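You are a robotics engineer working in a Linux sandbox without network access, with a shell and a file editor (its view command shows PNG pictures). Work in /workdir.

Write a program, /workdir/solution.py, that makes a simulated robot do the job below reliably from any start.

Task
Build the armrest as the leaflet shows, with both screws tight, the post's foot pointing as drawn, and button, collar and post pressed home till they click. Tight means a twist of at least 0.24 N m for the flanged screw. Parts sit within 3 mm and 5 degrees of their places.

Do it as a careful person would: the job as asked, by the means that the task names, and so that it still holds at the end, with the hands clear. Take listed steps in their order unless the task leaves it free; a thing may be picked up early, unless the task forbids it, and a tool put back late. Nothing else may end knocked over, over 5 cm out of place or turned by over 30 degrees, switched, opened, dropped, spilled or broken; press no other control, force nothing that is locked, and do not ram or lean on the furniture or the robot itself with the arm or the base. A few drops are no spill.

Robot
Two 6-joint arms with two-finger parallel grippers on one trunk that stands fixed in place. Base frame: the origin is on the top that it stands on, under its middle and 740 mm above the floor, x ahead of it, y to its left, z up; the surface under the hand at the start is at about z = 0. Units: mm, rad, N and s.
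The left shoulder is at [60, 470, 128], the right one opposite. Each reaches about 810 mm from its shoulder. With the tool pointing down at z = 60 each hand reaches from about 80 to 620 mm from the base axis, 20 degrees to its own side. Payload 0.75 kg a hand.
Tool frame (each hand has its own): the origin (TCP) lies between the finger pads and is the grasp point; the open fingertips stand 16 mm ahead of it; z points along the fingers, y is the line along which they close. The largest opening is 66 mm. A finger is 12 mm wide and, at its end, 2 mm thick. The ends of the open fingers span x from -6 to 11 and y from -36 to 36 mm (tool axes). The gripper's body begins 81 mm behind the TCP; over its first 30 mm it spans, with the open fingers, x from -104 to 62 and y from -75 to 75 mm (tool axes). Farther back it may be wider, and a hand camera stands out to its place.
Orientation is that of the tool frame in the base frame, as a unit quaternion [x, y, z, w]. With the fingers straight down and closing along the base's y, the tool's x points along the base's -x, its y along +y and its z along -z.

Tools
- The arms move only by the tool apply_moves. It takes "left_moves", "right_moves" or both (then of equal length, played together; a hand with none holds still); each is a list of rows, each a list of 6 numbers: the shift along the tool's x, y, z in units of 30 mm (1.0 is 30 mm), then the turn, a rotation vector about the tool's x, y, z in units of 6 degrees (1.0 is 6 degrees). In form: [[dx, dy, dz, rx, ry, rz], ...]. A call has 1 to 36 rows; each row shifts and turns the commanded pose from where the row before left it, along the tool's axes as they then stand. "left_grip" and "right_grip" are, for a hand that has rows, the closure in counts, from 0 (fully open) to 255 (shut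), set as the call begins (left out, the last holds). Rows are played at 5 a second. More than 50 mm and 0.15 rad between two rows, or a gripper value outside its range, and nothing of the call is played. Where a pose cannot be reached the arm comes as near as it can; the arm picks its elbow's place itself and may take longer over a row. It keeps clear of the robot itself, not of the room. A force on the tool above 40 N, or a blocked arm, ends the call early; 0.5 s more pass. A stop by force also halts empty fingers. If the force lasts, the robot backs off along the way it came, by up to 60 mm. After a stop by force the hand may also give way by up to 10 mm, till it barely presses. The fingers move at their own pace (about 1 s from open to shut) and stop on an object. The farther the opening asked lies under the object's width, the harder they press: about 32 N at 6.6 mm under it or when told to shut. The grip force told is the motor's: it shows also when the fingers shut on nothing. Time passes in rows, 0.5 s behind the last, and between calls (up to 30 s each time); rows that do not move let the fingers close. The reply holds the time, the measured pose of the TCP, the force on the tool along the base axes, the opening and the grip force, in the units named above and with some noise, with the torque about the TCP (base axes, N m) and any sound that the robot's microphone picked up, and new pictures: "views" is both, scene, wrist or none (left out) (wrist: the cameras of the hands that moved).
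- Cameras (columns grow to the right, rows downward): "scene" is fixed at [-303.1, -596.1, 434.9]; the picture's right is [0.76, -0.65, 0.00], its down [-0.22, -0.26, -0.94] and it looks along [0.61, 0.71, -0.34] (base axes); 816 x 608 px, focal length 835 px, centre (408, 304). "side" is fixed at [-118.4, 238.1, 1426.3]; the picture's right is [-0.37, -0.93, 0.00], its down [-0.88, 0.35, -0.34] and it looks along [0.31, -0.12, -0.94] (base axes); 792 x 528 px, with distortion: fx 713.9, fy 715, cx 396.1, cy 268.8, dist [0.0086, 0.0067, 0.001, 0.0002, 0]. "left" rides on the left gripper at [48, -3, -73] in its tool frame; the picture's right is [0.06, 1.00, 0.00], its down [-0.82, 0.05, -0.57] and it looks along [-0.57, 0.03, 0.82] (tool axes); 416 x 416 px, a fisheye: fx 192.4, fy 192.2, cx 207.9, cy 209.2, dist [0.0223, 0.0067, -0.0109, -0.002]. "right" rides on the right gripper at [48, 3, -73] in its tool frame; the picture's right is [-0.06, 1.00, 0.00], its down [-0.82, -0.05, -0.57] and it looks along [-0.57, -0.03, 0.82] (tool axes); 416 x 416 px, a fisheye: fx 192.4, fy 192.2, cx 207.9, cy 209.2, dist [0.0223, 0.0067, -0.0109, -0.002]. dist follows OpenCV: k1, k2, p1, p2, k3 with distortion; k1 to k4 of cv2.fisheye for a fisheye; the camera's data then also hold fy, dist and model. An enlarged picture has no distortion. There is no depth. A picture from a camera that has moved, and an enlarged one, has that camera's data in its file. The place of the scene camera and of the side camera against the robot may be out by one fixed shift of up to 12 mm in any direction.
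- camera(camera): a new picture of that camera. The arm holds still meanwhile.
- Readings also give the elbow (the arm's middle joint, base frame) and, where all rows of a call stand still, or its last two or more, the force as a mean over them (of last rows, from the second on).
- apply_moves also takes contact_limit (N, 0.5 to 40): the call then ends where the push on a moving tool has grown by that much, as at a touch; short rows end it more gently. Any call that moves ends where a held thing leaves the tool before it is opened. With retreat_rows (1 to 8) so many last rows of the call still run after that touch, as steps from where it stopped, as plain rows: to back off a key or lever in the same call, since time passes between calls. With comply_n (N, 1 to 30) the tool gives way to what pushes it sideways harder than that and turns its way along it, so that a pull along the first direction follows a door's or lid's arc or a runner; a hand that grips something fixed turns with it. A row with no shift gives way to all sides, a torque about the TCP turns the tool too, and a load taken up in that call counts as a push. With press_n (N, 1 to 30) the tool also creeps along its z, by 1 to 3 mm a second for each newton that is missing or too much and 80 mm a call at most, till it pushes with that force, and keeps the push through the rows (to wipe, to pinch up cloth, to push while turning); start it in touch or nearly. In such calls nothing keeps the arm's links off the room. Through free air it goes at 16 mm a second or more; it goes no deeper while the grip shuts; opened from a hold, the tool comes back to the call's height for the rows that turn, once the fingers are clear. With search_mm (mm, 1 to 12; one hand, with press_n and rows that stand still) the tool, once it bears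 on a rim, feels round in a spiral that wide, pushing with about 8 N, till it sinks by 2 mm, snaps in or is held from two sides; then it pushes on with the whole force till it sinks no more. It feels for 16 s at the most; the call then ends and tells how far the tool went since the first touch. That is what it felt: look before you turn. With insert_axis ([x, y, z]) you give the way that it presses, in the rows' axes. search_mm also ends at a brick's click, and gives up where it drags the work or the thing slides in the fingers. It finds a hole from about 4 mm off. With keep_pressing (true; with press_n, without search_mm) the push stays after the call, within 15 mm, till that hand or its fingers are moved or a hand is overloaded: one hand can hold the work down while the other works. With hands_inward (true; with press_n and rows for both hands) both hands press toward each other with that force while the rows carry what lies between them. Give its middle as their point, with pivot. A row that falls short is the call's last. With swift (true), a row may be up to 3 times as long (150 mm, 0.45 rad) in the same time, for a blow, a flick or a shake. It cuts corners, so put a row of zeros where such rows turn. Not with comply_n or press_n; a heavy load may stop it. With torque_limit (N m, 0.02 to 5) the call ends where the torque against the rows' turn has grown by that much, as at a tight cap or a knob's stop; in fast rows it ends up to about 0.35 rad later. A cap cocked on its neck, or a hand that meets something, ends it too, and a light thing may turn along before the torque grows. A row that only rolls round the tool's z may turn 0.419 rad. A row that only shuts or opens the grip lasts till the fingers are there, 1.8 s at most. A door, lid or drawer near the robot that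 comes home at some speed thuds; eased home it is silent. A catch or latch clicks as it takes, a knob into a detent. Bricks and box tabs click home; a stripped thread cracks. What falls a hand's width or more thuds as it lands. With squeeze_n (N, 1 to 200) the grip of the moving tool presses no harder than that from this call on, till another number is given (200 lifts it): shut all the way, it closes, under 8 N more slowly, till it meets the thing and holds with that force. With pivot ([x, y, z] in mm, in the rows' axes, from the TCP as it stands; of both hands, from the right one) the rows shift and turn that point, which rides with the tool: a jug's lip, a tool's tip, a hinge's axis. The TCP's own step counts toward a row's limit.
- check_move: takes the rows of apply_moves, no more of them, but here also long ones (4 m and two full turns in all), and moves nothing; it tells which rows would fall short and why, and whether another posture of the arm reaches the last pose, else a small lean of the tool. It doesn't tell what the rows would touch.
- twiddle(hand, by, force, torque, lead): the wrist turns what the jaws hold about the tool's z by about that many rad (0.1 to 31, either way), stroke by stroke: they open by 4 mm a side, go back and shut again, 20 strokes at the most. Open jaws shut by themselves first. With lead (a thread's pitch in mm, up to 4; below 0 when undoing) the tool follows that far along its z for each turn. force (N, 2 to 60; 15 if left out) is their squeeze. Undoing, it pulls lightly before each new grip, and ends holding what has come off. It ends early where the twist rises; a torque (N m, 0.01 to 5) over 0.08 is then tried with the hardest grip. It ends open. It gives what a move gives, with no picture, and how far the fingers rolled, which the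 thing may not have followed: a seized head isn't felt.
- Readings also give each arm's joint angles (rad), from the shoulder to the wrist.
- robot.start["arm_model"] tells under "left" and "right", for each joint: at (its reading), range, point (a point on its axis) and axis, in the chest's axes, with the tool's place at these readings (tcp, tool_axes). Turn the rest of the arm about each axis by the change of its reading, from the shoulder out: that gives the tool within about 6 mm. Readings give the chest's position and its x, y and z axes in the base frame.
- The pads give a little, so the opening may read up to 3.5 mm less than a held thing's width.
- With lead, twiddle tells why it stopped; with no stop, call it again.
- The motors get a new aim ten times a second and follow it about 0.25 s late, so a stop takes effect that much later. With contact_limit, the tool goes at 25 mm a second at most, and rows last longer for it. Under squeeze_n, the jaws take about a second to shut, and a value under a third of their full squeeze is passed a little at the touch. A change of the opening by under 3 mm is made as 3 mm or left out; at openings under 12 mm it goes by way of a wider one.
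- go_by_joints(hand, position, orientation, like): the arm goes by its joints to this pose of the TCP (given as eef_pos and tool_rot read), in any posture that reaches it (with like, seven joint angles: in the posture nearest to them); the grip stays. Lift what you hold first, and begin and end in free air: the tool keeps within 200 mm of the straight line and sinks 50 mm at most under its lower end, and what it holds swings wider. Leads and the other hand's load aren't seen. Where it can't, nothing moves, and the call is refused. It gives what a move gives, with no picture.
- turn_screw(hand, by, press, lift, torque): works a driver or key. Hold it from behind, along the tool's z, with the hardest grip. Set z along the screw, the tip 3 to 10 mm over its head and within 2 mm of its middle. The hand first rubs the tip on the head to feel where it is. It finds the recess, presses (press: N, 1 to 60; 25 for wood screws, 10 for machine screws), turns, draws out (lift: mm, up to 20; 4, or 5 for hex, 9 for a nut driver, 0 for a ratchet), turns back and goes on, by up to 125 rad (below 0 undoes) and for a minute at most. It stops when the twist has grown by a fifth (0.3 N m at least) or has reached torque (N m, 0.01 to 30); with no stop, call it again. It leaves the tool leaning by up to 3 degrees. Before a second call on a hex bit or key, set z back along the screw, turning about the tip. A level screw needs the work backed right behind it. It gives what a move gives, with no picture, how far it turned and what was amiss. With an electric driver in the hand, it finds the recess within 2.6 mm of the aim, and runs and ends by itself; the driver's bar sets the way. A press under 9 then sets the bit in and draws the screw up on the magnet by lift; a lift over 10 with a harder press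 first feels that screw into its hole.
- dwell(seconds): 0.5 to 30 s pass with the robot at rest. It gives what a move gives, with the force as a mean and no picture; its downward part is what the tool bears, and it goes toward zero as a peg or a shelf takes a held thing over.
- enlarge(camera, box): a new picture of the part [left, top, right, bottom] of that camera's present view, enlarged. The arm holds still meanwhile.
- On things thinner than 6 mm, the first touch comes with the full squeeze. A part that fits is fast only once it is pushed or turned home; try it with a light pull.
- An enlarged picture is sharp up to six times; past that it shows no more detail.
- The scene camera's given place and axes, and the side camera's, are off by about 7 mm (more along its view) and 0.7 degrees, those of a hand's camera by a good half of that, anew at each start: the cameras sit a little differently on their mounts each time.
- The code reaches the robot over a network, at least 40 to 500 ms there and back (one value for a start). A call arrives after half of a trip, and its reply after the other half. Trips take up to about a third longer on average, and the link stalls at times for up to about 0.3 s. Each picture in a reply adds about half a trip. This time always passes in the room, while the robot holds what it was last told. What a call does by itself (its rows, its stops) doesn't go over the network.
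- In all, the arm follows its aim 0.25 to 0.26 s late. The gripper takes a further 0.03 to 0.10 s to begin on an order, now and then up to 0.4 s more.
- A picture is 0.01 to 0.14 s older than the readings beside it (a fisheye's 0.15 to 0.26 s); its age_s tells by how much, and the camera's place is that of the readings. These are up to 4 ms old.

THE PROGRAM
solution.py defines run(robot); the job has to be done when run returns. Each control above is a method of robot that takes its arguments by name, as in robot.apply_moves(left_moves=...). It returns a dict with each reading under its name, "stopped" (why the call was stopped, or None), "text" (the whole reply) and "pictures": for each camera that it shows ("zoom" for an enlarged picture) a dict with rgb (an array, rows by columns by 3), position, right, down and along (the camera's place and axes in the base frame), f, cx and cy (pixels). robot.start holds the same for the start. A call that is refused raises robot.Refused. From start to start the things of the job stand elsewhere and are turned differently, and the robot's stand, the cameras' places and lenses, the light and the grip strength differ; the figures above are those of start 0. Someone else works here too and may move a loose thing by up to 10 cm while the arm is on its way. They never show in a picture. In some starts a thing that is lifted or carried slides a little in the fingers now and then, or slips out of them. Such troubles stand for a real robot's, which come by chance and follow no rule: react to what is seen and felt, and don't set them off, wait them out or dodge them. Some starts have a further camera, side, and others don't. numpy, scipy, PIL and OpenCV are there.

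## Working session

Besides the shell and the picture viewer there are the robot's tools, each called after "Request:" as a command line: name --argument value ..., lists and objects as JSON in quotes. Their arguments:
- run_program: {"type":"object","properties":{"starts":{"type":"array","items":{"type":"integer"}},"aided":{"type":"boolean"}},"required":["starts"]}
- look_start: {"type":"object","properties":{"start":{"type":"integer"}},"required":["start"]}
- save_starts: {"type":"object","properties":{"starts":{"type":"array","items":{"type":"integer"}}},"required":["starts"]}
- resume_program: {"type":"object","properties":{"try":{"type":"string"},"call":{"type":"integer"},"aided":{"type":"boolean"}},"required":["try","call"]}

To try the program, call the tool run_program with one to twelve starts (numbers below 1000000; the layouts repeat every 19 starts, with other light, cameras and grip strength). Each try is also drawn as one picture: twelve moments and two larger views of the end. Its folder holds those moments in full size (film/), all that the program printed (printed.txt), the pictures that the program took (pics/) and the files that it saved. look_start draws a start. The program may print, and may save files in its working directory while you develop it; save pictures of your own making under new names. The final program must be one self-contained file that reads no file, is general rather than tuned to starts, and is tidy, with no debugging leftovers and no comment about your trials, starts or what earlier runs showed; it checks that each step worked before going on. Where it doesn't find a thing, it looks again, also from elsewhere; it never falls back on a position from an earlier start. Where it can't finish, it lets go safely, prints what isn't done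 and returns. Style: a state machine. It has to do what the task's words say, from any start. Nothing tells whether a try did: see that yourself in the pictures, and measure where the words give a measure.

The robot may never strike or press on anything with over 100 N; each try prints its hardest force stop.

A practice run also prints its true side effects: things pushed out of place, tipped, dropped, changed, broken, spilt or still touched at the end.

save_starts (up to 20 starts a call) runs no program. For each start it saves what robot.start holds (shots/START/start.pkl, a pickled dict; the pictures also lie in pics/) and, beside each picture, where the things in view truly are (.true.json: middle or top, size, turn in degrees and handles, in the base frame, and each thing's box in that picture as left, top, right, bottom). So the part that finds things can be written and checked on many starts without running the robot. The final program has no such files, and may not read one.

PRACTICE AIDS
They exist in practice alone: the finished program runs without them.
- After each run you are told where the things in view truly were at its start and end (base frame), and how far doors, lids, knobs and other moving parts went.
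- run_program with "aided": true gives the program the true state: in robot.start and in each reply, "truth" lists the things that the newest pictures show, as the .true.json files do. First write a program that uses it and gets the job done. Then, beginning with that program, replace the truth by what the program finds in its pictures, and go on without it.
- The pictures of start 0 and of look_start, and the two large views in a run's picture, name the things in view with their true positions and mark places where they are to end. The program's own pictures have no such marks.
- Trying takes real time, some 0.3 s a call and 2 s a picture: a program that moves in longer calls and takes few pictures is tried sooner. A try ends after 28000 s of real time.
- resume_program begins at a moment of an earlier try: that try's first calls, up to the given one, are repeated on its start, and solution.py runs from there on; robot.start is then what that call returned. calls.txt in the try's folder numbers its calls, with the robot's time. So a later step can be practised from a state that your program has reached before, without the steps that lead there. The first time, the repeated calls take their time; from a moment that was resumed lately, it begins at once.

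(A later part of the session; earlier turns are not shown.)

```bash
cd /workdir/dev; cat m_work.py m_screw.py m_job.py
```

```text
from m_skill import *


# ---------------------------------------------------------------------------
# Fitting: setting a part into its place and pressing it home
# ---------------------------------------------------------------------------
class Seat:
    """Where a part goes, in the frame of the thing that takes it.

    Its underside meets that thing at height `mouth`, with `play` mm and `twist` degrees to spare, and
    is let go `short` of its place. `spots` (x, radius) are what to look at in lining it up."""

    def __init__(self, base, T, mouth, play, spots, twist=1.5, short=0.0, snaps=False):
        self.base, self.local, self.mouth, self.play, self.spots = base, T, mouth, play, spots
        self.twist, self.short, self.snaps = twist, short, snaps
        self.depth = mouth - T[2, 3]

    @property
    def T(self):
        return self.base.T @ self.local

    def at(self, height):
        """The part's pose with its underside at this height over the mouth."""
        return self.T @ pose((self.depth + height) * EZ)


class Fitter(Handler):
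    ENTRY = 6.0         # how far a part is lowered into a mouth to see whether it goes in

    def leaves(self, thing, seat):
        """For each hand and grasp, the stance in which it leaves the thing in its seat."""
        places = thing.kind.alike(seat.at(seat.short - seat.depth))
        return {hand: Planner(self, hand, thing).stances(places, lift=seat.depth - seat.short + 28, plays=self.SNUG)
                for hand in self.hands}

    @staticmethod
    def offers(leaves):
        return {hand: {grasp: 1.5 * stance.cost for grasp, stance in found.items()} for hand, found in leaves.items()}

    def mount(self, thing, seat):
        """Fetches a part, sets it into its seat and sees that it is there."""
        leaves = self.leaves(thing, seat)
        hand = self.fetch(thing, self.offers(leaves))
        leave = leaves[hand][hand.source.grasp]
        self.note("leave", hand, angle(leave.T[:3, 2], -EZ), leave.cost, leave.opening)
        self.travel(hand, leave.lifted)
        self.heard.clear()
        self.enter(hand, seat)
        self.slide(hand, seat)
        if seat.snaps:
            self.press_home(hand)
        self.release(hand, leave.opening)
        self.confirm(hand, thing, seat)

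    def study(self, hand, seat, wide=False):
        """Sees the held part and its seat in the same pictures."""
        if not self.still_holds(hand):
            raise Trouble("the part slipped out of the fingers")
        above = (self.where(hand.held)[2, 3] - seat.at(0)[2, 3]) / 2
        spots = [(apply(seat.at(above + min(hand.held.kind.middle[2], 10)), (x, 0, 0)), radius + above) for x, radius in seat.spots]
        if wide:
            self.look(hand, (seat.at(0)[:3, 3], 120), *spots)
        else:
            hand.pause()
            for spot in spots:
                hand.picture(*spot)
        self.refit(hand, seat.base)
        if not self.measure_hold(hand):
            raise Trouble(f"the {hand.held.kind.name} does not sit in the fingers as it should")
        T = self.tool_for(hand, seat.at(seat.short - seat.depth))
        if Planner(self, hand).room.clearance(placed_balls(T, hand_balls(round(hand.opening)))) < -2:
            raise Trouble(f"the {hand.held.kind.name} has shifted too far in the fingers")
        return self.tool_for(hand, seat.at(0)), hand.hold[:3, 3]

    def enter(self, hand, seat):
        """Lines the held part up and lowers it into the mouth of its seat."""
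        T, point = self.study(hand, seat, wide=True)
        hand.move(hand.over(T, point, 6), 6)
        hand.settle(T, point, 2, 2, height=6, within=3, tries=3)
        T, point = self.study(hand, seat)
        for attempt in range(7):
            aside = about(EZ, 120 * attempt) @ EX * (attempt > 2)
            hand.settle(shifted(T, aside), point, seat.play, (1.2, 1.2, seat.twist), height=5, within=2.5)
            goal = seat.at(-self.ENTRY)[2, 3]
            left = hand.lower(goal, point)
            self.note("lowered", hand, left, hand.force, apply(hand.T, point) - seat.at(0)[:3, 3])
            if left > self.ENTRY / 2:
                hand.rub(point, 1.5)
                left = hand.lower(goal, point)
                self.note("rubbed", hand, left, hand.force, apply(hand.T, point) - seat.at(0)[:3, 3])
            if left <= self.ENTRY / 2:
                return
            self.study(hand, seat)
            self.feel_depth(hand, seat.at(-0.4)[2, 3])
            T, point = self.tool_for(hand, seat.at(0)), hand.hold[:3, 3]
            hand.relax()
            hand.step_joints(hand.sunk(-4, point) - hand.q, free=False)
        raise Trouble(f"the {hand.held.kind.name} does not go in")

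    def feel_depth(self, hand, height):
        """A touch tells how far along the camera's line of sight the held part is."""
        place = hand.T @ hand.hold
        sight = unit(place[:3, 3] - (hand.T @ hand.mount)[:3, 3])
        hand.hold = inv(hand.T) @ shifted(place, sight * np.clip(height - place[2, 3], -3, 3) / min(sight[2], -0.5))

    def slide(self, hand, seat):
        """Takes the held part straight down till it is at its seat or meets resistance."""
        start = hand.T
        left = (start @ hand.hold)[2, 3] - seat.T[2, 3] - seat.short
        for travel in np.linspace(0, left, math.ceil(max(left - 1, 0) / 14) + 1)[1:]:
            hand.move(shifted(start, -travel * EZ), 4, free=False)
            self.note("slid", hand, (hand.T @ hand.hold)[2, 3] - seat.T[2, 3], hand.force)
            if hand.force[2] > 12:
                break

    def press_home(self, hand):
        """Pushes the held part down, harder and harder, till it clicks."""
        point = hand.hold[:3, 3]
        for force in (10, 14, 18, 22, 25, 28, 30, 32, 33, 33, 33, 34, 34):
            if not self.clicked():
                hand.push(point, force)
                self.note("pushed", hand, force, apply(hand.T, point), hand.force, hand.opening)
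        hand.relax()
        if not self.clicked():
            raise Trouble(f"the {hand.held.kind.name} did not click home")

    def clicked(self):
        return any(word in sound for sound in self.heard for word in ("snap", "click"))

    def confirm(self, hand, thing, seat):
        """Sees, with the fingers off it, that a part is down in its seat."""
        kind = thing.kind
        thing.T = kind.nearest(seat.T, thing.T)
        self.look(hand, (thing.middle, kind.radius + 14))
        goal, prior = thing.T, spread((1.5, 1.5, 3), (2.5, 2.5, 1.5))
        fits = [self.match(hand, thing, shifted(goal, height * EZ), prior) for height in (0, 5, 11)]
        fit = max(fits, key=lambda fit: fit.share - 0.01 * abs(fit.p[2] - goal[2, 3]))
        self.note("confirm", hand, thing, fit)
        thing.T = fit.T
        if fit.share < 0.4 and not seat.snaps:
            thing.lose()
            raise Trouble(f"the {kind.name} is not in its place")
        if not seat.snaps and (fit.p[2] - goal[2, 3] > 3 or angle(fit.T[:3, 2], goal[:3, 2]) > 8):
            raise Trouble(f"the {kind.name} is not down in its place")
        thing.T, thing.fixed = goal, True
        self.refit(hand, thing)
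from m_work import *


# ---------------------------------------------------------------------------
# The screws: run down with the fingers, tightened with the screwdriver
# ---------------------------------------------------------------------------
class Screwer(Fitter):
    LOOSE, SEATED = 44.4, 38.4      # heights of a screw's tip on the thread's start and when it is home
    NOSE = vec(0, 0, TIP[2])        # where the axis of the wrist's roll passes between the fingertips
    STROKE = 0.85                   # how far the wrist rolls to either side; the tower allows no more
    SQUEEZE = 24                    # with this grip the handle slips at about 0.5 N m, and spares the thread
    TIGHT = 0.5                     # the wrist's reading, friction included, that shows that twist

    def run_down(self, screw):
        """Turns a screw by its head, stroke by stroke, till it sinks no more."""
        side = np.sign(apply(inv(self.pad.T), screw.middle)[1])
        hand = self.hands[int(side < 0)]
        axes = self.pad.T[:3, :3] @ about(EZ, -90 * side) @ DOWN

        def grasp():
            return pose(apply(screw.T, (0, 0, 13)) + TIP[2] * EZ, axes)

        above = Planner(self, hand).joints(shifted(grasp(), 22 * EZ))
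        if above is None:
            raise Trouble("the screw is out of reach")
        self.travel(hand, above, 32)
        self.look(hand, (screw.middle, 120), (screw.middle, 22))
        heights, start = [], screw.T[2, 3]
        for _ in range(6):
            self.refit(hand, screw, 2.0)
            hand.move(hand.over(grasp(), self.NOSE, 5), 6, opening=18)
            hand.settle(grasp(), self.NOSE, 0.5, (0.8, 0.8, 3), height=4, within=2)
            hand.lower(apply(grasp(), self.NOSE)[2] - 1, self.NOSE, 4)
            self.strokes(hand, heights)
            screw.T[2, 3] = max(self.SEATED, start - (heights[0] - heights[-1] if heights else 0))
            hand.pause(opening=32)
            hand.move(shifted(grasp(), 22 * EZ), 6, free=False)
            hand.take_aim()
            hand.pause()
            hand.picture(screw.middle, 22)
            if self.bottomed(heights):
                break
        self.refit(hand, screw, 2.0)

    def bottomed(self, heights):
        """Whether the fingertips' heights on the flange show that turning gains nothing more."""
        def gain(strokes):
            return heights[-strokes - 1] - heights[-1] if len(heights) > strokes else math.inf

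        return gain(10) < 0.6 or (gain(3) < 0.3 and heights[0] - heights[-1] > 5.0)

    def strokes(self, hand, heights):
        """A few strokes with the fingertips resting on the flange, lifting them for the way back."""
        first, last = hand.aim[5] - self.STROKE, hand.aim[5] + self.STROKE
        centre, roll = apply(hand.T, self.NOSE), np.eye(6)[5]
        try:
            for _ in range(9):
                up, down = hand.aim.copy(), hand.aim.copy()
                up[1] = hand.sunk(-2.5, TIP)[1] + hand.lead[1] - Hand.FRICTION[1]
                down[1] = hand.sunk(10, TIP)[1] + hand.lead[1] + Hand.FRICTION[1]
                down[5] = first
                back = np.linspace(up, up + (first - up[5]) * roll, math.ceil((up[5] - first) / 0.41) + 1)
                hand.send([hand.aim, *back, down, down], opening=18, free=False)
                heights.append(apply(hand.chain.forward(hand.q), self.NOSE)[2])
                if self.bottomed(heights) or np.linalg.norm((apply(hand.T, self.NOSE) - centre)[:2]) > 2.2:
                    return
                hand.send(list(np.linspace(down, down + (last - first) * roll, 6)), opening=0, free=False)
                self.note("stroke", hand, heights[-1], apply(hand.T, self.NOSE) - centre, hand.force, hand.torque[2], hand.opening)
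        except Stopped:
            hand.pause(opening=18)

    def swing(self, hand, tip, span):
        """Joint angles that turn the upright screwdriver clockwise about its tip, or None.

        The wrist lies on its side, so that its pitch joint does most of the turning."""
        middle, room = heading(tip - hand.chain.shoulder), Planner(self, hand).room
        q, path = vec(math.radians(middle), 0.4, 1.4, math.pi / 2, 0.9, math.pi / 2), []
        scale = np.r_[0.05, 0.05, 0.05, np.radians([2, 2, 0.5]), 0.35]
        for turn in np.linspace(span, -span, 21):
            for _ in range(4 if path else 14):
                T = hand.calibration.forward(q)
                driver = T @ hand.hold
                error = np.r_[tip - driver[:3, 3], np.cross(driver[:3, 2], EZ)[:2],
                              wrapped(math.radians(middle + turn - heading(T[:3, 2]))), math.pi / 2 - q[3]]
                J = np.r_[hand.slopes(q, hand.hold[:3, 3]), np.eye(6)[3:4]]
                step = np.linalg.lstsq(J / scale[:, None], error / scale, rcond=None)[0]
                q = q + step / max(1, np.abs(step).max() / 0.3)
            within = np.all((q > hand.chain.limits[:, 0] + 0.05) & (q < hand.chain.limits[:, 1] - 0.05))
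            balls = np.r_[placed_balls(T, hand_balls(34)), arm_balls(hand, q)]
            if not within or np.linalg.norm(error[:3]) > 0.5 or angle(driver[:3, 2], EZ) > 9 or room.clearance(balls) < 2:
                return None
            path.append(q)
        return path

    def widest_swing(self, hand, tip):
        for span in range(52, 30, -3):
            if self.swing(hand, tip, span):
                return span
        raise Trouble("the screwdriver cannot be turned on this screw")

    def tighten(self, hand, screw):
        """Turns a screw with the held screwdriver till two swings have met the full twist."""
        def head(height):
            return apply(screw.T, (0, 0, 16 + height))

        span = self.widest_swing(hand, head(0))
        above = self.swing(hand, head(25), span)
        if above is None:
            raise Trouble("the screwdriver cannot be brought over this screw")
        self.travel(hand, above[0])
        hand.pause(opening=0, squeeze_n=self.SQUEEZE)
        self.look(hand, (head(40), 120), (head(14), 30))
        self.sight_tip(hand, screw)
        met = 0
        for _ in range(30):
            for height in (7, 5):
                path = self.swing(hand, head(0), span) or self.swing(hand, head(0), span - 3)
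                if path is None:
                    raise Trouble("the screwdriver has shifted too far in the fingers")
                T, point = hand.calibration.forward(path[0]), hand.hold[:3, 3]
                if height == 7:
                    hand.glide([hand.sunk(-height, point, path[0])], 8)
                    hand.pause()
                    hand.picture(head(4), 22)
                    self.sight_tip(hand, screw)
            hand.settle(T, point, 0.8, 2.5, height=5, within=2.5)
            hand.lower(head(-3)[2], point)
            twist = self.turn(hand, path, point)
            met += twist > self.TIGHT
            hand.relax()
            hand.step_joints(hand.sunk(-9, point) - hand.q, rows=2, free=False)
            hand.glide([hand.sunk(-9, point, q) for q in path[::-1]], 26)
            if met == 2:
                hand.pause(opening=0, squeeze_n=200)
                hand.glide([above[0]], 8)
                return
        raise Trouble("the screw does not get tight")

    def sight_tip(self, hand, screw):
        if not self.still_holds(hand):
            raise Trouble("the screwdriver slipped out of the fingers")
        self.refit(hand, screw)
        if not self.measure_hold(hand):
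            raise Trouble("the screwdriver's tip is not to be seen")

    def turn(self, hand, path, point):
        """One swing with the bit pressed into the recess; tells the greatest twist that was read."""
        twist, slack, aims = 0.0, np.zeros(6), []
        for last, q in zip(path[:1] + path, path):
            slack = np.clip(slack + 5 * (q - last), -Hand.FRICTION, Hand.FRICTION) * (1, 0, 1, 1, 1, 1)
            aims.append(q + hand.lead + slack + hand.bearing(q, point, 11))
        for first, end in ((0, 2), (2, 9), (9, 15), (15, 19), (19, 21)):
            hand.send(hand.bridged(aims[first:end]), free=False)
            twist = max(twist, hand.torque[2]) if first else twist
            self.note("turn", hand, end, apply(hand.T, point), hand.force, hand.torque, hand.opening)
        return twist
from m_screw import *


# ---------------------------------------------------------------------------
# The job as a state machine
# ---------------------------------------------------------------------------
class State(enum.Enum):
    SURVEY = "finding the parts"
    PLATE = "laying the plate over the studs"
    SLEEVE = "setting the sleeve over the studs"
    INSERT = "setting the screws in"
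    RUN_DOWN = "running the screws down"
    TIGHTEN = "tightening the screws"
    STOW = "putting the screwdriver back"
    SPRING = "setting the spring in"
    BUTTON = "pressing the button home"
    COLLAR = "pressing the collar home"
    POST = "pressing the post home"
    CLEAR = "taking the hands clear"
    DONE = "done"


class Job(Screwer):
    TRIES = 6       # troubles in one state before the job is given up

    def __init__(self, robot):
        super().__init__(robot)
        self.state = State.SURVEY
        self.troubles = collections.Counter()
        self.tight = []

    def run(self):
        while self.state is not State.DONE and self.troubles[self.state] < self.TRIES:
            try:
                self.state = getattr(self, "do_" + self.state.name.lower())()
                self.note("state", None, self.state.name)
            except Trouble as trouble:
                print(f"{self.state.value}: {trouble}")
                self.troubles[self.state] += 1
                self.recover()
        if self.state is State.DONE:
            print("The armrest is built.")
        else:
            states = list(State)
            print("Not done:", "; ".join(state.value for state in states[states.index(self.state):-2]))

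    def recover(self):
        """Frees both hands, sets down what they still hold and takes them clear."""
        for hand in self.hands if self.jig is not None else ():
            for _ in range(3):
                try:
                    hand.relax()
                    if not self.still_holds(hand) and hand.opening < 15:
                        hand.pause(opening=15)
                    self.retreat(hand)
                    if hand.held:
                        self.put_back(hand)
                    break
                except Trouble as trouble:
                    print(f"freeing the {hand.side} hand: {trouble}")
        if self.troubles[self.state] == self.TRIES and self.jig is not None:
            with contextlib.suppress(Trouble):
                self.do_clear()

    # -- the states; each returns the next one ---------------------------------
    def do_survey(self):
        pictures = self.robot.start["pictures"]
        if self.troubles[self.state]:
            for hand in self.hands:
                hand.move(hand.T @ pose((10, 0, -12), about(EZ, 12)))
            pictures = {name: self.call("camera", camera=name)["pictures"][name] for name in pictures}
        self.search(self.find_fixtures(pictures))
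        return State.PLATE

    def do_plate(self):
        self.find_studs()
        self.mount(self.plate, Seat(self.pad, pose(PAD_TOP * EZ, about(EZ, -90)), STUD_TOP, 0.6, ((STUD, 34), (-STUD, 34)), 0.4, 4.5))
        return State.SLEEVE

    def do_sleeve(self):
        self.find_studs()
        self.mount(self.sleeve, Seat(self.pad, pose((PAD_TOP + 4) * EZ, about(EZ, -90)), STUD_TOP, 0.6, ((STUD, 34), (-STUD, 34)), 0.4))
        return State.INSERT

    def do_insert(self):
        loose = [screw for screw in self.screws if not screw.fixed]
        taken = [apply(inv(self.pad.T), screw.middle)[1] > 0 for screw in self.screws if screw.fixed]
        seats = [Seat(self.pad, pose((0, y, self.LOOSE)), STUD_TOP, 0.6, ((0, 20),), short=1.5)
                 for y in (-STUD, STUD) if (y > 0) not in taken]
        options = [(screw, seat) for screw in loose for seat in seats]
        self.mount(*min(options, key=lambda option: self.effort(*option)) if len(options) > 1 else options[0])
        return State.INSERT if len(loose) > 1 else State.RUN_DOWN

    def effort(self, screw, seat):
        take = screw.T is not None and self.best_take(screw, screw.T, self.offers(self.leaves(screw, seat)))
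        return take.cost if take else math.inf

    def do_run_down(self):
        for screw in self.screws:
            self.run_down(screw)
        return State.TIGHTEN

    def do_tighten(self):
        hand = self.fetch(self.driver, {self.hands[1]: dict.fromkeys(DRIVER.grasps, 0)})
        for screw in self.screws:
            if screw not in self.tight:
                self.tighten(hand, screw)
                self.tight.append(screw)
        return State.STOW

    def do_stow(self):
        hand = self.hands[1]
        if hand.held:
            self.put_back(hand)
        return State.SPRING

    def do_spring(self):
        self.mount(self.spring, Seat(self.sleeve, pose((BOSS, 0, 9)), BOSS_TOP, 0.7, ((0, 26),), short=6))
        return State.BUTTON

    def do_button(self):
        self.mount(self.button, Seat(self.sleeve, pose((BOSS, 0, 17.3)), BOSS_TOP + 10, 0.8, ((0, 30),), snaps=True))
        return State.COLLAR

    def do_collar(self):
        self.mount(self.collar, Seat(self.sleeve, pose((0, 0, 88.5)), TOWER_TOP, 0.7, ((0, 52),), snaps=True))
        return State.POST

    def do_post(self):
        self.collar.T = COLLAR.nearest(self.collar.T, self.sleeve.T)
        self.mount(self.post, Seat(self.collar, pose((0, 0, -80)), 17, 1.0, ((0, 52),), snaps=True))
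        return State.CLEAR

    def do_clear(self):
        for hand in self.hands:
            self.park(hand)
        return State.DONE


def run(robot):
    Job(robot).run()
```

```bash
cd /workdir/dev; cat m_shapes.py m_find.py
```

```text
from m_vision import *


# ---------------------------------------------------------------------------
# What things look like. A part's frame has z = 0 at its underside as the leaflet draws it.
# The jig's frame lies on the bench under the pad's middle, its y along the pad.
# ---------------------------------------------------------------------------
STUD, STUD_TOP, PAD_TOP = 85.0, 50.0, 38.0
RACK, RACK_TOP, RACK_PITCH = (-125.0, -30.0), 18.0, 45.0
HOLDER, HOLDER_TOP = (70.0, -210.0), 50.0
BOARDS = ((0, 0, 65, 145), (*RACK, 20, 75), (*HOLDER, 30, 40))
BOSS, BOSS_TOP, FLANGE_TOP, TOWER_TOP = 53.0, 24.0, 8.0, 100.0


def add_board(shape, x, y, a, b):
    """A wooden board, screwed down at its corners."""
    shape.solid(x, y, 0, 11.8, a, b)
    shape.rectangle(x, y, 11.6, a - 0.1, b - 0.1, trim=2)
    shape.rectangle(x, y, 0.2, a, b, up=-1, trim=2, weight=0.3)
    for s in (1, -1):
        for t in (1, -1):
            shape.ring(x + s * (a - 8), y + t * (b - 8), 12.1, 3.35, weight=0.6)


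def studs_shape():
    """The pad's two threaded studs. The pad lies a little loose in its cradle."""
    shape = Shape(0.8)
    for y in (STUD, -STUD):
        shape.drum(0, y, PAD_TOP, STUD_TOP - 1.5, 6.35)
        shape.ring(0, y, STUD_TOP - 1.5, 6.35, lean=1)
        shape.ring(0, y, PAD_TOP, 6.35, up=-1, weight=0.5)
        shape.ring(0, y, STUD_TOP - 0.9, 3.0, out=-1, weight=2)
    return shape


def jig_shape():
    shape = Shape(3.0)
    for board in BOARDS:
        add_board(shape, *board)
    for s in (1, -1):
        for t in (1, -1):
            shape.block(s * 50.3, t * 70, 12, 27.8, 6.6, 14.7, trim=2, weight=0.7)
        shape.block(0, s * 128.1, 12, 27.8, 24.8, 6.9, trim=2, weight=0.7)
    shape.solid(0, 0, 12, PAD_TOP, 42.5, 120)
    shape.block(*RACK, 12, RACK_TOP, 12, 62, trim=2, weight=0.7)
    for k, radius in ((1, 3.15), (0, 3.15), (-1, 6.05)):
        shape.ring(RACK[0], RACK[1] + k * RACK_PITCH, RACK_TOP, radius, out=-1)
    shape.block(*HOLDER, 12, HOLDER_TOP, 19.9, 29.9, trim=3, inset=0.8, weight=0.7)
    shape.solid(-10, 205, 0, 21.5, 90, 16)
    return shape


def jig_spots_shape():
    """What is not wood on the jig: the pad, its studs and the screws in the boards."""
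    shape = Shape()
    shape.solid(0, 0, 12, PAD_TOP, 42.5, 120)
    for side in (1, -1):
        shape.drum(0, side * STUD, PAD_TOP, STUD_TOP, 6, weight=0)
    for x, y, a, b in BOARDS:
        for s, t in ((1, 1), (1, -1), (-1, 1), (-1, -1)):
            shape.drum(x + s * (a - 8), y + t * (b - 8), 11, 13, 3.3, weight=0)
    shape.solid(*HOLDER, 12, HOLDER_TOP, 11, 21)
    return shape


def strap_shape(step, thickness, a, b):
    """A flat bar with a hole for each stud."""
    shape = Shape(step)
    shape.block(0, 0, 0, thickness, a, b, trim=1)
    shape.boxes = []
    shape.solid(0, 0, 0, thickness, STUD - 8, b)
    for s in (1, -1):
        shape.ring(s * STUD, 0, thickness, 7.05, out=-1, weight=2)
        shape.solid(s * (STUD + 8 + a) / 2, 0, 0, thickness, (a - STUD - 8) / 2, b)
        shape.solid(0, s * (8 + b) / 2, 0, thickness, a, (b - 8) / 2)
    return shape


def sleeve_shape():
    shape = strap_shape(1.5, FLANGE_TOP, 100, 21)
    shape.block(0, 0, FLANGE_TOP, TOWER_TOP, 25.6, 15.6, trim=2, inset=0.65, foot=False)
    shape.rectangle(0, 0, TOWER_TOP - 1.2, 20.6, 10.6, out=-1, weight=0.5)
    shape.drum(BOSS, 0, FLANGE_TOP, BOSS_TOP, 9.3)
    shape.ring(BOSS, 0, BOSS_TOP - 0.3, 9.2)
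    shape.ring(BOSS, 0, BOSS_TOP - 1, 6.35, out=-1)
    return shape


def screw_shape():
    shape = Shape(0.8)
    shape.drum(0, 0, 0, 12, 2.85, weight=0.5)
    shape.ring(0, 0, 0.3, 2.7, up=-1, weight=0.5)
    shape.drum(0, 0, 12, 13, 10, weight=0)
    shape.ring(0, 0, 12.5, 10, lean=0.2)
    shape.ring(0, 0, 12.3, 10, up=-1, weight=0.3)
    shape.drum(0, 0, 13, 16, 5.4, weight=0.3)
    shape.ring(0, 0, 13, 5.4, up=-1, weight=0.3)
    shape.ring(0, 0, 16, 5.4, lean=1, weight=0.3)
    return shape


def spring_shape():
    shape = Shape(0.8)
    shape.drum(0, 0, 0, 26, 5.4)
    shape.ring(0, 0, 25.5, 5.4)
    shape.ring(0, 0, 0.5, 5.4, up=-1)
    return shape


def button_shape():
    shape = Shape(1.0)
    shape.drum(0, 0, 0, 20.5, 13.5)
    shape.ring(0, 0, 0, 13.5, up=-1)
    shape.ring(0, 0, 20.5, 13.5, lean=1)
    shape.ring(0, 0, 22, 12, weight=0.5)
    shape.ring(0, 0, 0, 10, up=-1, out=-1)
    return shape


def collar_shape():
    shape = Shape(1.2)
    shape.block(0, 0, 0, 17, 29.2, 19.2, trim=3, inset=0.85)
    shape.rectangle(0, 0, 17, 22.6, 12.6, out=-1, weight=0.5)
    shape.rectangle(0, 0, 15, 20.5, 10.4, out=-1, weight=0.5)
    shape.rectangle(0, 0, 0, 26, 16, up=-1, out=-1)
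    shape.boxes = []
    for s in (1, -1):
        shape.solid(s * 26.2, 0, 0, 17, 3, 19.2)
        shape.solid(0, s * 16.2, 0, 17, 29.2, 3)
    shape.solid(0, 0, 0, 14.5, 29.2, 19.2)
    return shape


def post_shape():
    shape = Shape(2.0)
    shape.block(0, 0, 2, 150, 20, 10, trim=2, foot=True)
    shape.block(0, 36.5, 150, 155, 24, 48.5, trim=1)
    return shape


def driver_shape():
    """The screwdriver stands on its tip."""
    shape = Shape(1.5)
    shape.lathe([(0, 0.4), (3, 2.45), (14, 2.45)], weight=2)
    shape.lathe([(14, 2.45), (99, 2.45)], weight=0.4)
    shape.lathe([(99, 5), (102, 11.1), (105, 12.9), (109, 13.5), (118, 12.3), (124, 12.6), (139, 15.3), (149, 16.2),
                 (169, 16.7), (191, 17), (196, 16.2), (200, 11.8), (203, 4)])
    for z, radius in ((14, 2.45), (123.6, 12.6), (184.2, 16.9)):
        shape.ring(0, 0, z, radius, up=0)
    return shape


def leaflet_shape():
    """The stand's sheet leans back toward +x from its front edge, which runs along y."""
    shape = Shape(6.0)
    shape.line((0, -210, 0.5), (0, 210, 0.5), -EX, EZ, weight=2)
    for s in (1, -1):
        shape.line((0, s * 210, 1), (140, s * 210, 265), -EX, s * EY)
    for k in range(8):
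        shape.solid((17.5 * k + 195) / 2, 0, 0, 33.2 * (k + 1), (195 - 17.5 * k) / 2, 210)
    return shape


def stand_shape():
    """The robot's own foot and the feet of its arms, in the base frame."""
    shape = Shape()
    shape.drum(0, 0, 0, 130, 60, weight=0)
    shape.drum(-30, 0, 0, 900, 60, weight=0)
    for side in (1, -1):
        shape.drum(60, side * 470, 0, 22, 112, weight=0)
    return shape


def wall_shape():
    """The walls of the corner that the bench stands in, in the jig's frame."""
    shape = Shape()
    shape.solid(0, 712, 0, 2000, 2000, 100)
    shape.solid(490, 0, 0, 2000, 100, 2000)
    return shape


TIP = vec(3.4, 0, 16)       # the middle of the fingertips' ends in the tool's frame


def finger_shape(opening):
    """The edges of both fingertips as their own camera sees them, in the tool's frame."""
    shape = Shape(1.5)
    for s in (1, -1):
        corners = TIP + (FINGER_OUTLINE + (0, opening / 2, 0)) * (1, s, 1)
        shape.line(corners[1], corners[1] + (7, s * 16.43, -36), -EZ, EX, trim=1.5)
        shape.line(corners[-1], corners[-2], -EZ, EX, trim=1.5)
        shape.line(corners[0], corners[-1], -EZ, EX, trim=1, weight=2)
    return shape


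FINGER_OUTLINE = np.array([(5.14, 0, 0), (5.14, 1.54, 0), (16, 26, -55), (22, 26, -57), (25, 30, -64), (24, 31, -72),
                           (16, 34, -78), (16, 34, -92), (-22, 7, -92), (-37, 7, -70), (-21.7, 4.7, -46), (-5.14, 0, 0)])


@functools.cache
def hand_balls(opening):
    """Balls (x, y, z, radius) that fill the fingers and the gripper, in the tool's frame."""
    balls = []
    for height in (0.5, 4, 8, 13, 19, 26, 35, 46, 58, 72, 86):
        back = min(height, 62)
        inner, outer = 0.1 * back, 1.54 + 0.45 * back
        near, far, radius = 5.14 + 0.2 * back + 8 * (height > 50), -5.14 - 0.4 * back, 0.5 + 0.08 * back
        for x in (near - radius, (near + far) / 2, far + radius):
            for y in (inner + radius, outer - radius):
                balls += [(TIP[0] + x, s * (opening / 2 + y), TIP[2] - height, radius) for s in (1, -1)]
    balls += [(x, y, -85, 12) for x in (-14, 0, 14) for y in (-63, -42, -21, 0, 21, 42, 63)]
    balls += [(x, y, -98, 17) for x in (-24, 24) for y in (-58, -29, 0, 29, 58)]
    balls += [(53, 0, -80, 15), (-55, 0, -130, 22), (-85, 0, -128, 30), (0, 0, -135, 32), (0, 0, -170, 32), (0, 0, -200, 34)]
    return np.array(balls)
from m_cell import *


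# ---------------------------------------------------------------------------
# Finding things by their colours and outlines
# ---------------------------------------------------------------------------
def tints(view):
    """Per pixel, on a log scale: red against blue, green against both, and brightness."""
    red, green, blue = np.log(view.smooth + 8).transpose(2, 0, 1)
    return np.dstack([red - blue, green - (red + blue) / 2, (red + green + blue) / 3])


def level_grid(xs, ys, height):
    return np.stack(np.meshgrid(xs, ys, [height], indexing="ij"), -1)[:, :, 0].astype(float)


def find_jig(view, shape):
    """The jig as one picture shows it, found by the blue pad in its cradle."""
    grid = level_grid(np.arange(100, 600, 4), np.arange(-350, 400, 4), PAD_TOP - 3)
    pixels = view.project(grid)
    tint, shown = sample(tints(view), pixels), view.shows(pixels)
    if shown.sum() < 500:
        return Fit(np.eye(4))
    bench = np.percentile(tint[shown], 60, axis=0)
    warm, bright = tint[..., 0] - bench[0], tint[..., 2] - bench[2]
    votes = np.float32(shown * (1.0 * (warm < -0.62) * (bright > -0.7) - 0.5 * (warm > -0.2)))
    offsets, best = level_grid(np.arange(-140, 141, 4), np.arange(-140, 141, 4), 0), (0.0, None)
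    for yaw in range(-30, 31, 3):
        inside = np.all(np.abs(offsets @ about(EZ, yaw)) < (43, 118, 1), -1)
        score = cv2.filter2D(votes, -1, np.float32(inside / inside.sum()), borderType=cv2.BORDER_CONSTANT)
        if score.max() > best[0]:
            best = (score.max(), pose(grid.reshape(-1, 3)[score.argmax()] * (1, 1, 0), about(EZ, yaw)))
    if best[0] < 0.2:
        return Fit(np.eye(4))
    fits = []
    for turn in (-4, 0, 4):
        start = best[1] @ pose(R=about(EZ, turn))
        start = search_shape(view, shape, start, 20, turns=range(-4, 5, 2))[1]
        fits.append(fit_shape([view], shape, start, spread(15, 2), reach=(6, 4, 3, 2)))
    return max(fits, key=lambda fit: fit.share - 0.3 * fit.rms)


def ramp(values, low, high):
    return np.clip((values - low) / (high - low), 0, 1).astype(np.float32)


class Sight:
    """A hand's picture at half size, sorted by colour against the bench round about."""

    def __init__(self, view):
        self.view, self.eye = view, view.T[:3, 3]
        self.rays = view.rays(np.stack(np.meshgrid(np.arange(0, view.width, 2), np.arange(0, view.height, 2)), -1))
        self.valid = view.valid[::2, ::2] > 0
        self.floor = self.eye + self.rays * (self.eye[2] / np.maximum(-self.rays[..., 2:], 1e-3))
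        self.depth = np.full(self.valid.shape, np.inf)      # how far off the nearest known thing is
        self.claimed = np.zeros_like(self.valid)            # where a known part's colour is to be expected
        self.maps = {}

    def sort(self, low, high):
        """Works out the colours, given the corners of the bench."""
        self.within = np.all((self.floor[..., :2] > low) & (self.floor[..., :2] < high), -1)
        tint, bench = tints(self.view)[::2, ::2], self.valid & self.within & np.isinf(self.depth)
        bench = bench if bench.sum() > 200 else np.ones_like(bench)
        usual = np.percentile(tint[bench], 60, axis=0)
        plain = np.float32(bench & np.all(np.abs(tint - usual) < (0.17, 0.06, 0.45), -1))[..., None]
        blurred = cv2.GaussianBlur(np.dstack([tint * plain, plain]), (0, 0), 14)
        warm, green, bright = (tint - (blurred[..., :3] + 0.02 * usual) / (blurred[..., 3:] + 0.02)).transpose(2, 0, 1)
        grey = ramp(-warm, 0.08, 0.19) * ramp(warm + 0.1 * bright, -0.72, -0.58) * ramp(-green, -0.2, -0.12)
        dark = np.maximum(ramp(-bright, 0.7, 0.95) * ramp(-warm, -0.3, -0.15), grey * ramp(-bright, 0.15, 0.4))
        self.maps = {"grey": grey, "dark": np.maximum(dark, 0.4 * grey), "black": np.maximum(dark, 0.7 * grey),
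                     "pale": grey * ramp(bright, -0.65, -0.35), "white": grey * ramp(bright, 0.0, 0.2),
                     "orange": ramp(warm, 0.32, 0.48) * ramp(-green, -0.19, -0.13),
                     "yellow": ramp(warm, 0.05, 0.2) * ramp(green, 0.11, 0.19)}
        self.maps["bench"] = 1 - np.max([grey, dark, ramp(np.abs(warm), 0.35, 0.5), ramp(np.abs(green), 0.11, 0.19)], 0)

    def distances(self, shape, T, grow=0.0):
        """How far off the shape is at each pixel."""
        eye, rays = apply(inv(T), self.eye), self.rays @ T[:3, :3]
        middle, radius = shape.ball()
        near = rays @ (middle - eye) > math.sqrt(max((middle - eye) @ (middle - eye) - (radius + grow) ** 2, 0))
        near |= np.linalg.norm(middle - eye) < radius + grow
        found = np.full(near.shape, np.inf)
        found[near] = shape.entry(eye, rays[near], grow)
        return found

    def explain(self, shape, T, claim=None):
        """Takes in a known thing; its colour counts for nothing else, or only that of `claim`."""
        self.depth = np.minimum(self.depth, self.distances(shape, T, -1.0))
        self.claimed |= np.isfinite(self.distances(claim or shape, T, 3.0))

    def patches(self):
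        """The middles and areas of the patches on the bench that nothing known explains."""
        far = np.linalg.norm(self.floor - self.eye, axis=2)
        strange = (1 - self.maps["bench"]) * (self.valid & self.within & ~self.claimed & (far < 560))
        labels, count = ndimage.label(strange > 0.3, np.ones((3, 3)))
        found = []
        for k in range(1, count + 1):
            chosen = labels == k
            area = (strange[chosen] * (2 * far[chosen] / self.view.f) ** 2).sum()
            middle = np.average(self.floor[chosen], 0, strange[chosen])
            found.append((middle + (self.eye - middle) * 10 / self.eye[2], area))
        return [(middle, area) for middle, area in found if area > 30]

    def read(self, colour, points):
        """How much of a colour there is at each point, and how much that reading counts."""
        pixels = self.view.project(points)
        col, row = np.clip(np.rint(pixels / 2), 0, len(self.valid) - 1).astype(int).T
        far = np.linalg.norm(points - self.eye, axis=1)
        weight = self.view.shows(pixels, 0) * (far < self.depth[row, col] + 6) * np.minimum(1, (350 / far) ** 2)
        return self.maps[colour][row, col], weight * np.where(self.claimed[row, col], 0.15, 1)

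    def overlap(self, kind, T):
        """Pixels of the part's colour that it covers, pixels that it covers, and pixels of its colour beside it."""
        colour = np.max([self.maps[name] for name in kind.marks], 0) * (self.valid & ~self.claimed)
        distances = self.distances(kind.shape, T)
        covered = np.isfinite(distances) & (distances < self.depth + 6) & self.valid & ~self.claimed
        beside = np.isfinite(self.distances(kind.shape, T, 9)) & ~covered
        return vec(colour[covered].sum(), covered.sum(), colour[beside].sum())


def agreement(sights, kind, T):
    """How well a thing's outline and the patch of its colour agree, from 0 to 1."""
    hit, covered, beside = sum(sight.overlap(kind, T) for sight in sights)
    return hit / (covered + beside + 5)


def likeness(sights, marks, axes, origins):
    """How well a thing's marks have their colours, for one set of axes at many places."""
    total, count = 0.0, 0
    for colour, points in marks.items():
        spots = (origins[:, None] + points @ axes.T).reshape(-1, 3)
        value, weight = np.array([sight.read(colour, spots) for sight in sights]).transpose(1, 0, 2)
        total += (((value * weight).sum(0) + 0.04) / (weight.sum(0) + 0.1)).reshape(len(origins), -1).sum(1)
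        count += len(points)
    return total / count


def propose(sights, kind, rest, places, yaws):
    """The likeliest poses of a thing that rests in this way on one of these places."""
    colour, points = next(iter(kind.marks.items()))
    anchor, few = points[0], {name: marks[1::3] for name, marks in kind.marks.items()}
    places = places + apply(rest, anchor)[2] * EZ
    places = places[np.argsort(-likeness(sights, {colour: np.zeros((1, 3))}, np.eye(3), places))[:1500]]
    found = []
    for yaw in [0] if kind.round and abs(rest[2, 2]) > 0.99 else yaws:
        R = about(EZ, yaw) @ rest[:3, :3]
        origins = places - R @ anchor
        origins = origins[np.argsort(-likeness(sights, few, R, origins))[:150]]
        scores = likeness(sights, kind.marks, R, origins)
        top = origins[scores.argmax()]
        alike = (scores > scores.max() - 0.02) & (np.linalg.norm((origins - top) * (1, 1, 50), axis=1) < 0.3 * kind.radius + 3)
        found.append((scores.max(), pose(origins[alike].mean(0), R)))
    kept = []
    for score, T in sorted(found, key=lambda option: -option[0]):
        if score > 0.35 and all(apart(T @ twin, other)[1] > 18 for other in kept for twin in kind.twins[:1 if kind.round else 4]):
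            kept.append(T)
    return kept[:6]


def scored(sights, kind, fit):
    """The fit with its score, up to 2: the share of its edges that were found, and how its colour agrees."""
    fit.score = fit.share * min(1, fit.count / 40) + agreement(sights, kind, fit.T)
    return fit


def recognise(sights, kind, places, screens, yaws=range(0, 360, 10)):
    """For each way that a thing can rest, the pose that suits the pictures best, with its score."""
    views, fits = [sight.view for sight in sights], []
    prior = spread((8, 8, 2 * kind.lean - 1.5), (kind.lean, kind.lean, 10))
    for rest in kind.rests:
        options = [(agreement(sights, kind, T), T) for T in propose(sights, kind, rest, places, yaws)]
        options = [T for value, T in sorted(options, key=lambda option: -option[0])[:3] if value > 0.2]
        tried = [fit_shape(views, kind.shape, T, prior, screens, (9, 6, 4, 2.5)) for T in options]
        fits.append(max((scored(sights, kind, fit) for fit in tried), key=lambda fit: fit.score, default=Fit(rest)))
    return fits


def footings(shape, T, middle, half, step):
    """Places round a point where a small part could rest: on the bench, or on top of a fixed shape."""
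    span = np.arange(-half, half + 1, step)
    grid = level_grid(middle[0] + span, middle[1] + span, 0)
    eye = middle + 1e5 * EZ
    rays = (grid.reshape(-1, 3) - eye) @ T[:3, :3]
    tops = np.maximum(eye[2] * (1 - shape.entry(apply(inv(T), eye), rays, 0)), 0).round().reshape(grid.shape[:2])
    size = int(20 / step) | 1
    return np.concatenate([grid[ndimage.maximum_filter(tops == top, size)] + top * EZ for top in np.unique(tops)])
```

```bash
cd /workdir/dev; cat aid.py fake.py ../tmp/t50.py ../tmp/ed.py; cat ../tmp/t51.py; cd ..; python tmp/t35.py
```

```text
from m_job import *
import pickle, os, copy, time, traceback
from util import overlay, tile
np.set_printoptions(linewidth=200,suppress=True,precision=1)
DEG=vec(1,1,1,57.3,57.3,57.3)
NAMES={'backing plate':PLATE,'arm sleeve':SLEEVE,'button spring':SPRING,'flanged screw':SCREW,'height button':BUTTON,'guide collar':COLLAR,'arm post':POST,'cross screwdriver':DRIVER,'arm pad':PAD}
KINDS={k.name:k for k in (PAD,PLATE,SLEEVE,SCREW,SPRING,BUTTON,COLLAR,POST,DRIVER,LEAFLET,STAND)}
class Rec:
    """dev wrapper: counts calls, remembers truth"""
    def __init__(s,robot,n=0):
        s.r=robot; s.Refused=robot.Refused; s.start=robot.start; s.n=n; s.time=robot.start.get('time_s',0); s.last=robot.start; s.truth=robot.start.get('truth',[]); s.out=open('log.txt','w',buffering=1); s.raw=[]
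    def __getattr__(s,name):
        def f(**k):
            r=getattr(s.r,name)(**k); s.n+=1
            if 'time_s' in r: s.time=r['time_s']; s.last=r
            if r.get('truth') and r.get('pictures'): s.truth=(r['truth']+s.truth)[:60]
            if r.get('stopped') or 'heard' in r:
                print(f'  [{s.n} {name}]',r.get('stopped'),r.get('heard'),file=s.out)
            return r
        return f
def fmt(x):
    if isinstance(x,(float,np.floating)): return '%.2f'%x
    if isinstance(x,np.ndarray): return '['+' '.join('%.1f'%v if np.abs(x).max()>2 else '%.2f'%v for v in x)+']'
    return str(x)
class DevJob(Job):
    shots=0; shift0=None; until=None
    def true_of(s,kind,p):
        ts=[t for t in s.robot.truth if NAMES.get(t['name']) is kind]
        if s.shift0 is None:
            pad=[t for t in s.robot.start.get('truth',[]) if t['name']=='arm pad']
            if not pad or s.jig is None: return ''
            s.shift0=s.jig@pose(-vec(*pad[0]['centre'])*(1,1,0))
        if not ts: return ''
        if kind is SCREW: ts=[t for t in ts if np.linalg.norm(apply(s.shift0,t['centre'])-p)<40] or ts
        t=ts[0]; e=p-apply(s.shift0,t['centre'])
        return 'ERR %s yaw %d tilt %d z %s'%(fmt(e),t['yaw'],t['tilt'],t['foot_top_z'][0])
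    def note(s,tag,hand=None,*a):
        try: s.note1(tag,hand,*a)
        except Exception: traceback.print_exc(file=s.robot.out)
        if tag=='state':
            s.checkpoint(a[0])
            if a[0]==s.until: s.state=State.DONE
    def note1(s,tag,hand,*a):
        head=f'{s.robot.n} {s.robot.time:.0f}s {tag} {hand.side[0] if hand else ""}'; out=s.robot.out
        if a and isinstance(a[-1],Fit):
            thing,f=a; s.shots+=1; was=s.where(thing); p=apply(f.T,thing.kind.middle)
            print(head,thing.kind.name,'sh %.2f n %d sc %.2f'%(f.share,f.count,f.score),'moved',fmt(np.r_[p-apply(was,thing.kind.middle),gap(f.T,was)[3:]*57.3]) if was is not None else '','p',fmt(p),'tilt %.0f'%angle(f.T[:3,2],EZ),s.true_of(thing.kind,p),f'#{s.shots}',file=out)
            if hand:
                V=sorted(hand.views,key=lambda v:v.f)
                items=[(thing.kind.shape,f.T)]+[(sh,T) for sh,T,g in s.screens(thing)]
                tile([overlay(v,items) for v in V],len(V),f'n{s.shots:03d}_{tag}.jpg')
        elif tag=='examine':
            s.shots+=1; best=a[3]
            print(head,fmt(a[0]),fmt(a[1]),a[2],*[s.true_of(k,apply(T,k.middle)) for k,T in best],f'#{s.shots}',file=out)
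            tile([overlay(v,[(k.shape,T) for k,T in best]) for v in hand.views],2,f'n{s.shots:03d}_{tag}.jpg')
        else: print(head,*[fmt(x) for x in a],file=out)
    def recover(s):
        print(s.robot.n,'TROUBLE',s.state.name,traceback.format_exc().strip().split('\n')[-1],[l.split(' in ')[-1] for l in traceback.format_exc().split('\n') if ' in ' in l and 'File' in l],file=s.robot.out)
        super().recover()
    def checkpoint(s,tag=''):
        r=s.robot; s.robot=None; views=[h.views for h in s.hands]
        for h in s.hands: h.views=[]
        pickle.dump(s,open(f'ck_{r.n}.pkl','wb')); s.robot=r
        for h,v in zip(s.hands,views): h.views=v
        print('checkpoint',r.n,tag,'real %.0f cpu %.0f'%(time.time()-T0,time.process_time()),file=r.out)
T0=time.time()
def restore(robot,path):
    c=pickle.load(open(path,'rb')); c.robot=Rec(robot,int(path.split('_')[-1][:-4]))
    c.jig_shape,c.wall_shape,c.jig_spots=jig_shape(),wall_shape(),jig_spots_shape(); c.until=None
    for t in c.things: t.kind=KINDS[t.kind.name]
    for h in c.hands:
        if h.source and h.held: h.source.grasp=min(h.held.kind.grasps,key=lambda g:np.abs(g.tool-h.source.grasp.tool).sum())
    return c
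def driver_pose(t): return pose((*t['centre'][:2],15.5),about(EZ,t['yaw']))@pose((100.5,0,0),about(EY,-90))
"""dry run of planning only"""
from aid import *
import json,glob
class FakeRobot:
    Refused=Exception
    def __init__(s,n):
        s.start=pickle.load(open(f'/workdir/shots/{n}/start.pkl','rb')); seen={}
        for f in glob.glob(f'/workdir/shots/{n}/pics/*.true.json'):
            for t in json.load(open(f))['things']: seen[(t['name'],tuple(t['centre']))]=t
        s.start['truth']=list(seen.values())
def fake_job(n):
    r=FakeRobot(n); c=Job(r); screws=list(c.screws)
    for t in r.start['truth']:
        p=vec(*t['centre']); R=about(EZ,t['yaw'])
        if t['name']=='leaflet': c.leaflet.T=pose((p[0],p[1],0),about(EZ,t['yaw']+90))@pose((-96.5,0,0))
        elif t['name']=='cross screwdriver': c.driver.T=driver_pose(t)
        elif t['name']=='arm pad': c.jig=pose(p*(1,1,0)); c.pad.T=c.jig.copy()
        elif t['name']=='arm post':
            fs=[f for f in glob.glob('/workdir/tmp/big_*.pkl') if int(f.split('start')[-1][:-4])%19==n%19]
            if fs:
                M=pickle.load(open('/workdir/runs/'+fs[0].split('big_')[1][:-4]+'/survey.pkl','rb'))['M']
                c.post.T=inv(M)@dict(pickle.load(open(fs[0],'rb')))['post']
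            else:
                R=about(EZ,304 if n==0 else t['yaw'])@about(EY,-88.5); c.post.T=pose(p-R@POST.middle,R)
        elif t['name'] in NAMES:
            kind=NAMES[t['name']]; th=screws.pop() if kind is SCREW else [x for x in c.things if x.kind is kind][0]
            rest=min(kind.rests,key=lambda T:abs(angle(T[:3,2],EZ)-t['tilt']))
            th.T=pose((p[0],p[1],t['foot_top_z'][0]),R)@rest
    return c
import sys; sys.path.insert(0,'/workdir/dev')
from fake import *
class Plan(Job):
    def note(s,*a): pass
    def find_studs(s): pass
    def search(s,*a): pass
    def pick(s,thing,take): s.take=take; return True
    def shift(s,thing,p):
        s.line+=f' <{thing.kind.name[:3]} {p[0].hand.side[0]}{tl(p[0])}/{tl(p[1])} z{p[0].grasp.point[2]:.0f} to {fmt(p[1].place[:2,3].round())} tilt {angle(p[1].place[:3,2],EZ):.0f}>'
        thing.T=p[1].place
        if thing.kind is SCREW and angle(thing.T[:3,2],EZ)>70: thing.T=pose(thing.middle*(1,1,0),about(EZ,heading(thing.T[:3,2])+90))@SCREW.rests[1]
    def mount(s,thing,seat):
        t0=time.time(); leaves=s.leaves(thing,seat); offers=s.offers(leaves)
        try:
            s.fetch(thing,offers); take=s.take
            lv=leaves[take.hand][take.grasp]; s.line+=f' {thing.kind.name[:3]}:{take.hand.side[0]}{tl(take)}/{tl(lv)}({take.cost:.0f})'
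        except Trouble as e: s.line+=f' {thing.kind.name[:3]}:NONE{[len(v) for v in leaves.values()]}'
        if time.time()-t0>3: s.line+='[%.0fs]'%(time.time()-t0)
        thing.T=seat.T; thing.fixed=True
tl=lambda st:'%.0f'%angle(st.T[:3,2],-EZ)
for n in range(int(sys.argv[1]),19,2):
    c=fake_job(n); c.__class__=Plan; c.line=f'{n:2d}'
    if c.missing(): print(n,'missing',[t.kind.name for t in c.missing()]); continue
    for f in (c.do_plate,c.do_sleeve,c.do_insert,c.do_insert): f()
    h=c.hands[1]; take=c.best_take(c.driver,c.driver.T,{h:dict.fromkeys(DRIVER.grasps,0)}); c.line+=' drv:'+('%.0f'%take.cost if take else 'NONE')
    h.held,h.hold=c.driver,inv(DRIVER.grasps[0].tool)
    for sc in c.screws:
        try: c.line+=' %d'%c.widest_swing(h,apply(sc.T,(0,0,10)))
        except Trouble: c.line+=' NOSWING'
    h.held=None
    for f in (c.do_spring,c.do_button,c.do_collar,c.do_post): f()
    print(c.line,flush=True)
def sub(path, old, new, count=1):
    path='/workdir/dev/'+path
    s=open(path).read()
    assert old in s, (path, old)
    open(path,'w').write(s.replace(old,new,count))
import sys; sys.path.insert(0,'/workdir/dev')
from fake import *
for n in (0,4,9,3):
    c=fake_job(n); h=c.hands[1]
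    c.sleeve.T=c.jig@pose((0,0,42),about(EZ,-90)); c.plate.T=c.jig@pose((0,0,38),about(EZ,-90))
    h.held,h.hold=c.driver,inv(DRIVER.grasps[0].tool)
    for y in (-85,85):
        tip=apply(c.jig,(0,y,54)); span=49
        middle, room = heading(tip - h.chain.shoulder), Planner(c, h).room
        q = vec(math.radians(middle), 0.4, 1.4, math.pi / 2, 0.9, math.pi / 2); out=[]
        scale = np.r_[0.05, 0.05, 0.05, np.radians([2, 2, 0.5]), 0.35]
        for turn in np.linspace(span, -span, 9):
            for _ in range(14):
                T = h.calibration.forward(q); driver = T @ h.hold
                error = np.r_[tip - driver[:3, 3], np.cross(driver[:3, 2], EZ)[:2], wrapped(math.radians(middle + turn - heading(T[:3, 2]))), math.pi / 2 - q[3]]
                J = np.r_[h.slopes(q, h.hold[:3, 3]), np.eye(6)[3:4]]
                step = np.linalg.lstsq(J / scale[:, None], error / scale, rcond=None)[0]
                q = q + step / max(1, np.abs(step).max() / 0.3)
            B=placed_balls(T, hand_balls(34)); d=(room.distances(B[:,:3],slice(None))-B[:,3]).min(0)
            out.append('%.0f:e%.1f a%.0f c%.0f%s arm%.0f'%(turn,np.linalg.norm(error[:3]),angle(driver[:3,2],EZ),d.min(),hand_balls(34)[d.argmin()][[0,2]].round(),room.clearance(arm_balls(h,q))))
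        print(n,y,*out[::2],sep=' | ')
print(T[:3,:3], q)
 0 pad345,35 S(470,62)L578R672 S(369,-191)L730R416 sp(269,114)L413R620 B(323,-183)L704R389 C(120,-142)L615R333 P(483,-111)L719R555 D(435,-284)L842R419 
 1 pad395,35 S(234,2)L499R503t180 S(237,-148)L643R367 sp(245,-217)L711R313 B(298,108)L433R625 C(487,-4)L638R632t10 P(519,18)L644R670 D(447,-292)L855R426 
 2 pad395,-15 S(517,106)L584R735 S(246,-75)L576R437 sp(217,-179)L668R331 B(283,-167)L675R376 C(174,-11)L494R473 P(496,-161)L767R534 D(360,-314)L839R338 
 3 pad395,35 S(366,-143)L685R448 S(238,-49)L549R457 sp(283,-184)L691R363 B(161,-61)L541R421 C(618,-181)L857R628 P(235,43)L461R542 D(293,-279)L784R301 
 4 pad295,-15 S(186,-55)L540R434 S(182,285)L222R765 sp(378,61)L518R619 B(127,-68)L542R408 C(200,-210)L694R295 P(383,-106)L660R487 D(229,-346)L833R210 
 5 pad395,-15 S(179,-163)L644R329 S(274,-255)L756R303 sp(256,92)L426R595 B(286,44)L482R561 C(530,-139)L769R575 P(530,-230)L843R528 D(334,-333)L848R306 
 6 pad395,-15 S(260,-254)L751R294 S(308,-79)L602R463t57 sp(536,-183)L808R556 B(253,-135)L635R387 C(523,-29)L681R639 P(450,-253)L821R446 D(375,-325)L855R347t1 
 7 pad395,-15 S(430,-167)L737R478 S(294,109)L430R624 sp(265,-142)L645R387 B(228,-52)L548R450 C(328,-210)L731R373 P(503,-185)L791R527 D(379,-355)L885R339 
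 8 pad395,-15 S(315,-45)L575R496 S(279,260)L303R762 sp(281,97)L434R609 B(316,4)L532R539 C(143,41)L437R518 P(270,-148)L653R384 D(379,-345)L875R343 
 9 pad345,85 S(454,152)L506R736 S(192,-148)L632R348 sp(481,67)L583R682 B(466,1)L620R622 C(141,-27)L504R450 P(403,-144)L703R473 D(325,-226)L745R360 
10 pad395,-15 S(289,65)L465R582 S(296,-73)L592R462 sp(274,-137)L644R396t90 B(526,70)L614R713 C(510,-116)L739R573 P(198,-41)L529R451 D(443,-296)L856R421 
11 pad395,-15 S(269,108)L418R615 S(466,-77)L681R565 sp(239,-140)L636R375 B(377,-181)L724R429 C(194,-204)L687R298 P(573,-335)L955R530 D(416,-344)L888R378 
12 pad395,-15 S(286,275)L298R779 S(469,-17)L636R610 sp(475,32)L603R651t90 B(541,-282)L893R516 C(124,-84)L558R391 P(473,-205)L791R491 D(316,-358)L867R279 
13 pad395,-15 S(198,-82)L569R412 S(526,23)L646R678 sp(196,-232)L715R274 B(376,-209)L749R410 C(494,-100)L716R570 P(501,-211)L811R511 D(284,-300)L802R281 
14 pad345,35 S(453,-28)L634R591 S(482,-91)L702R567 sp(180,134)L357R616 B(144,20)L458R497 C(469,63)L577R672 P(345,-182)L712R405 D(430,-302)L856R406 
15 pad395,35 S(171,-90)L571R396 S(412,-201)L758R443 sp(316,97)L452R622t90 B(352,-135)L672R444 C(153,61)L419R539 P(185,-189)L671R308 D(379,-281)L816R371 
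16 pad345,35 S(159,-22)L502R459 S(506,-44)L681R617 sp(277,-190)L695R354 B(498,-88)L709R581 C(443,-101)L688R532 P(433,23)L582R618 D(448,-235)L805R454 
17 pad345,35 S(268,136)L393R641 S(152,136)L346R613 sp(226,-84)L578R420 B(513,-217)L823R519 C(153,-214)L690R272 P(480,-63)L679R585 D(456,-301)L867R431 
18 pad395,-15 S(316,-246)L760R340 S(484,107)L558R716 sp(426,-206)L769R451 B(248,-135)L634R384 C(121,-143)L616R333 P(510,-82)L712R594 D(445,-321)L880R413 
```

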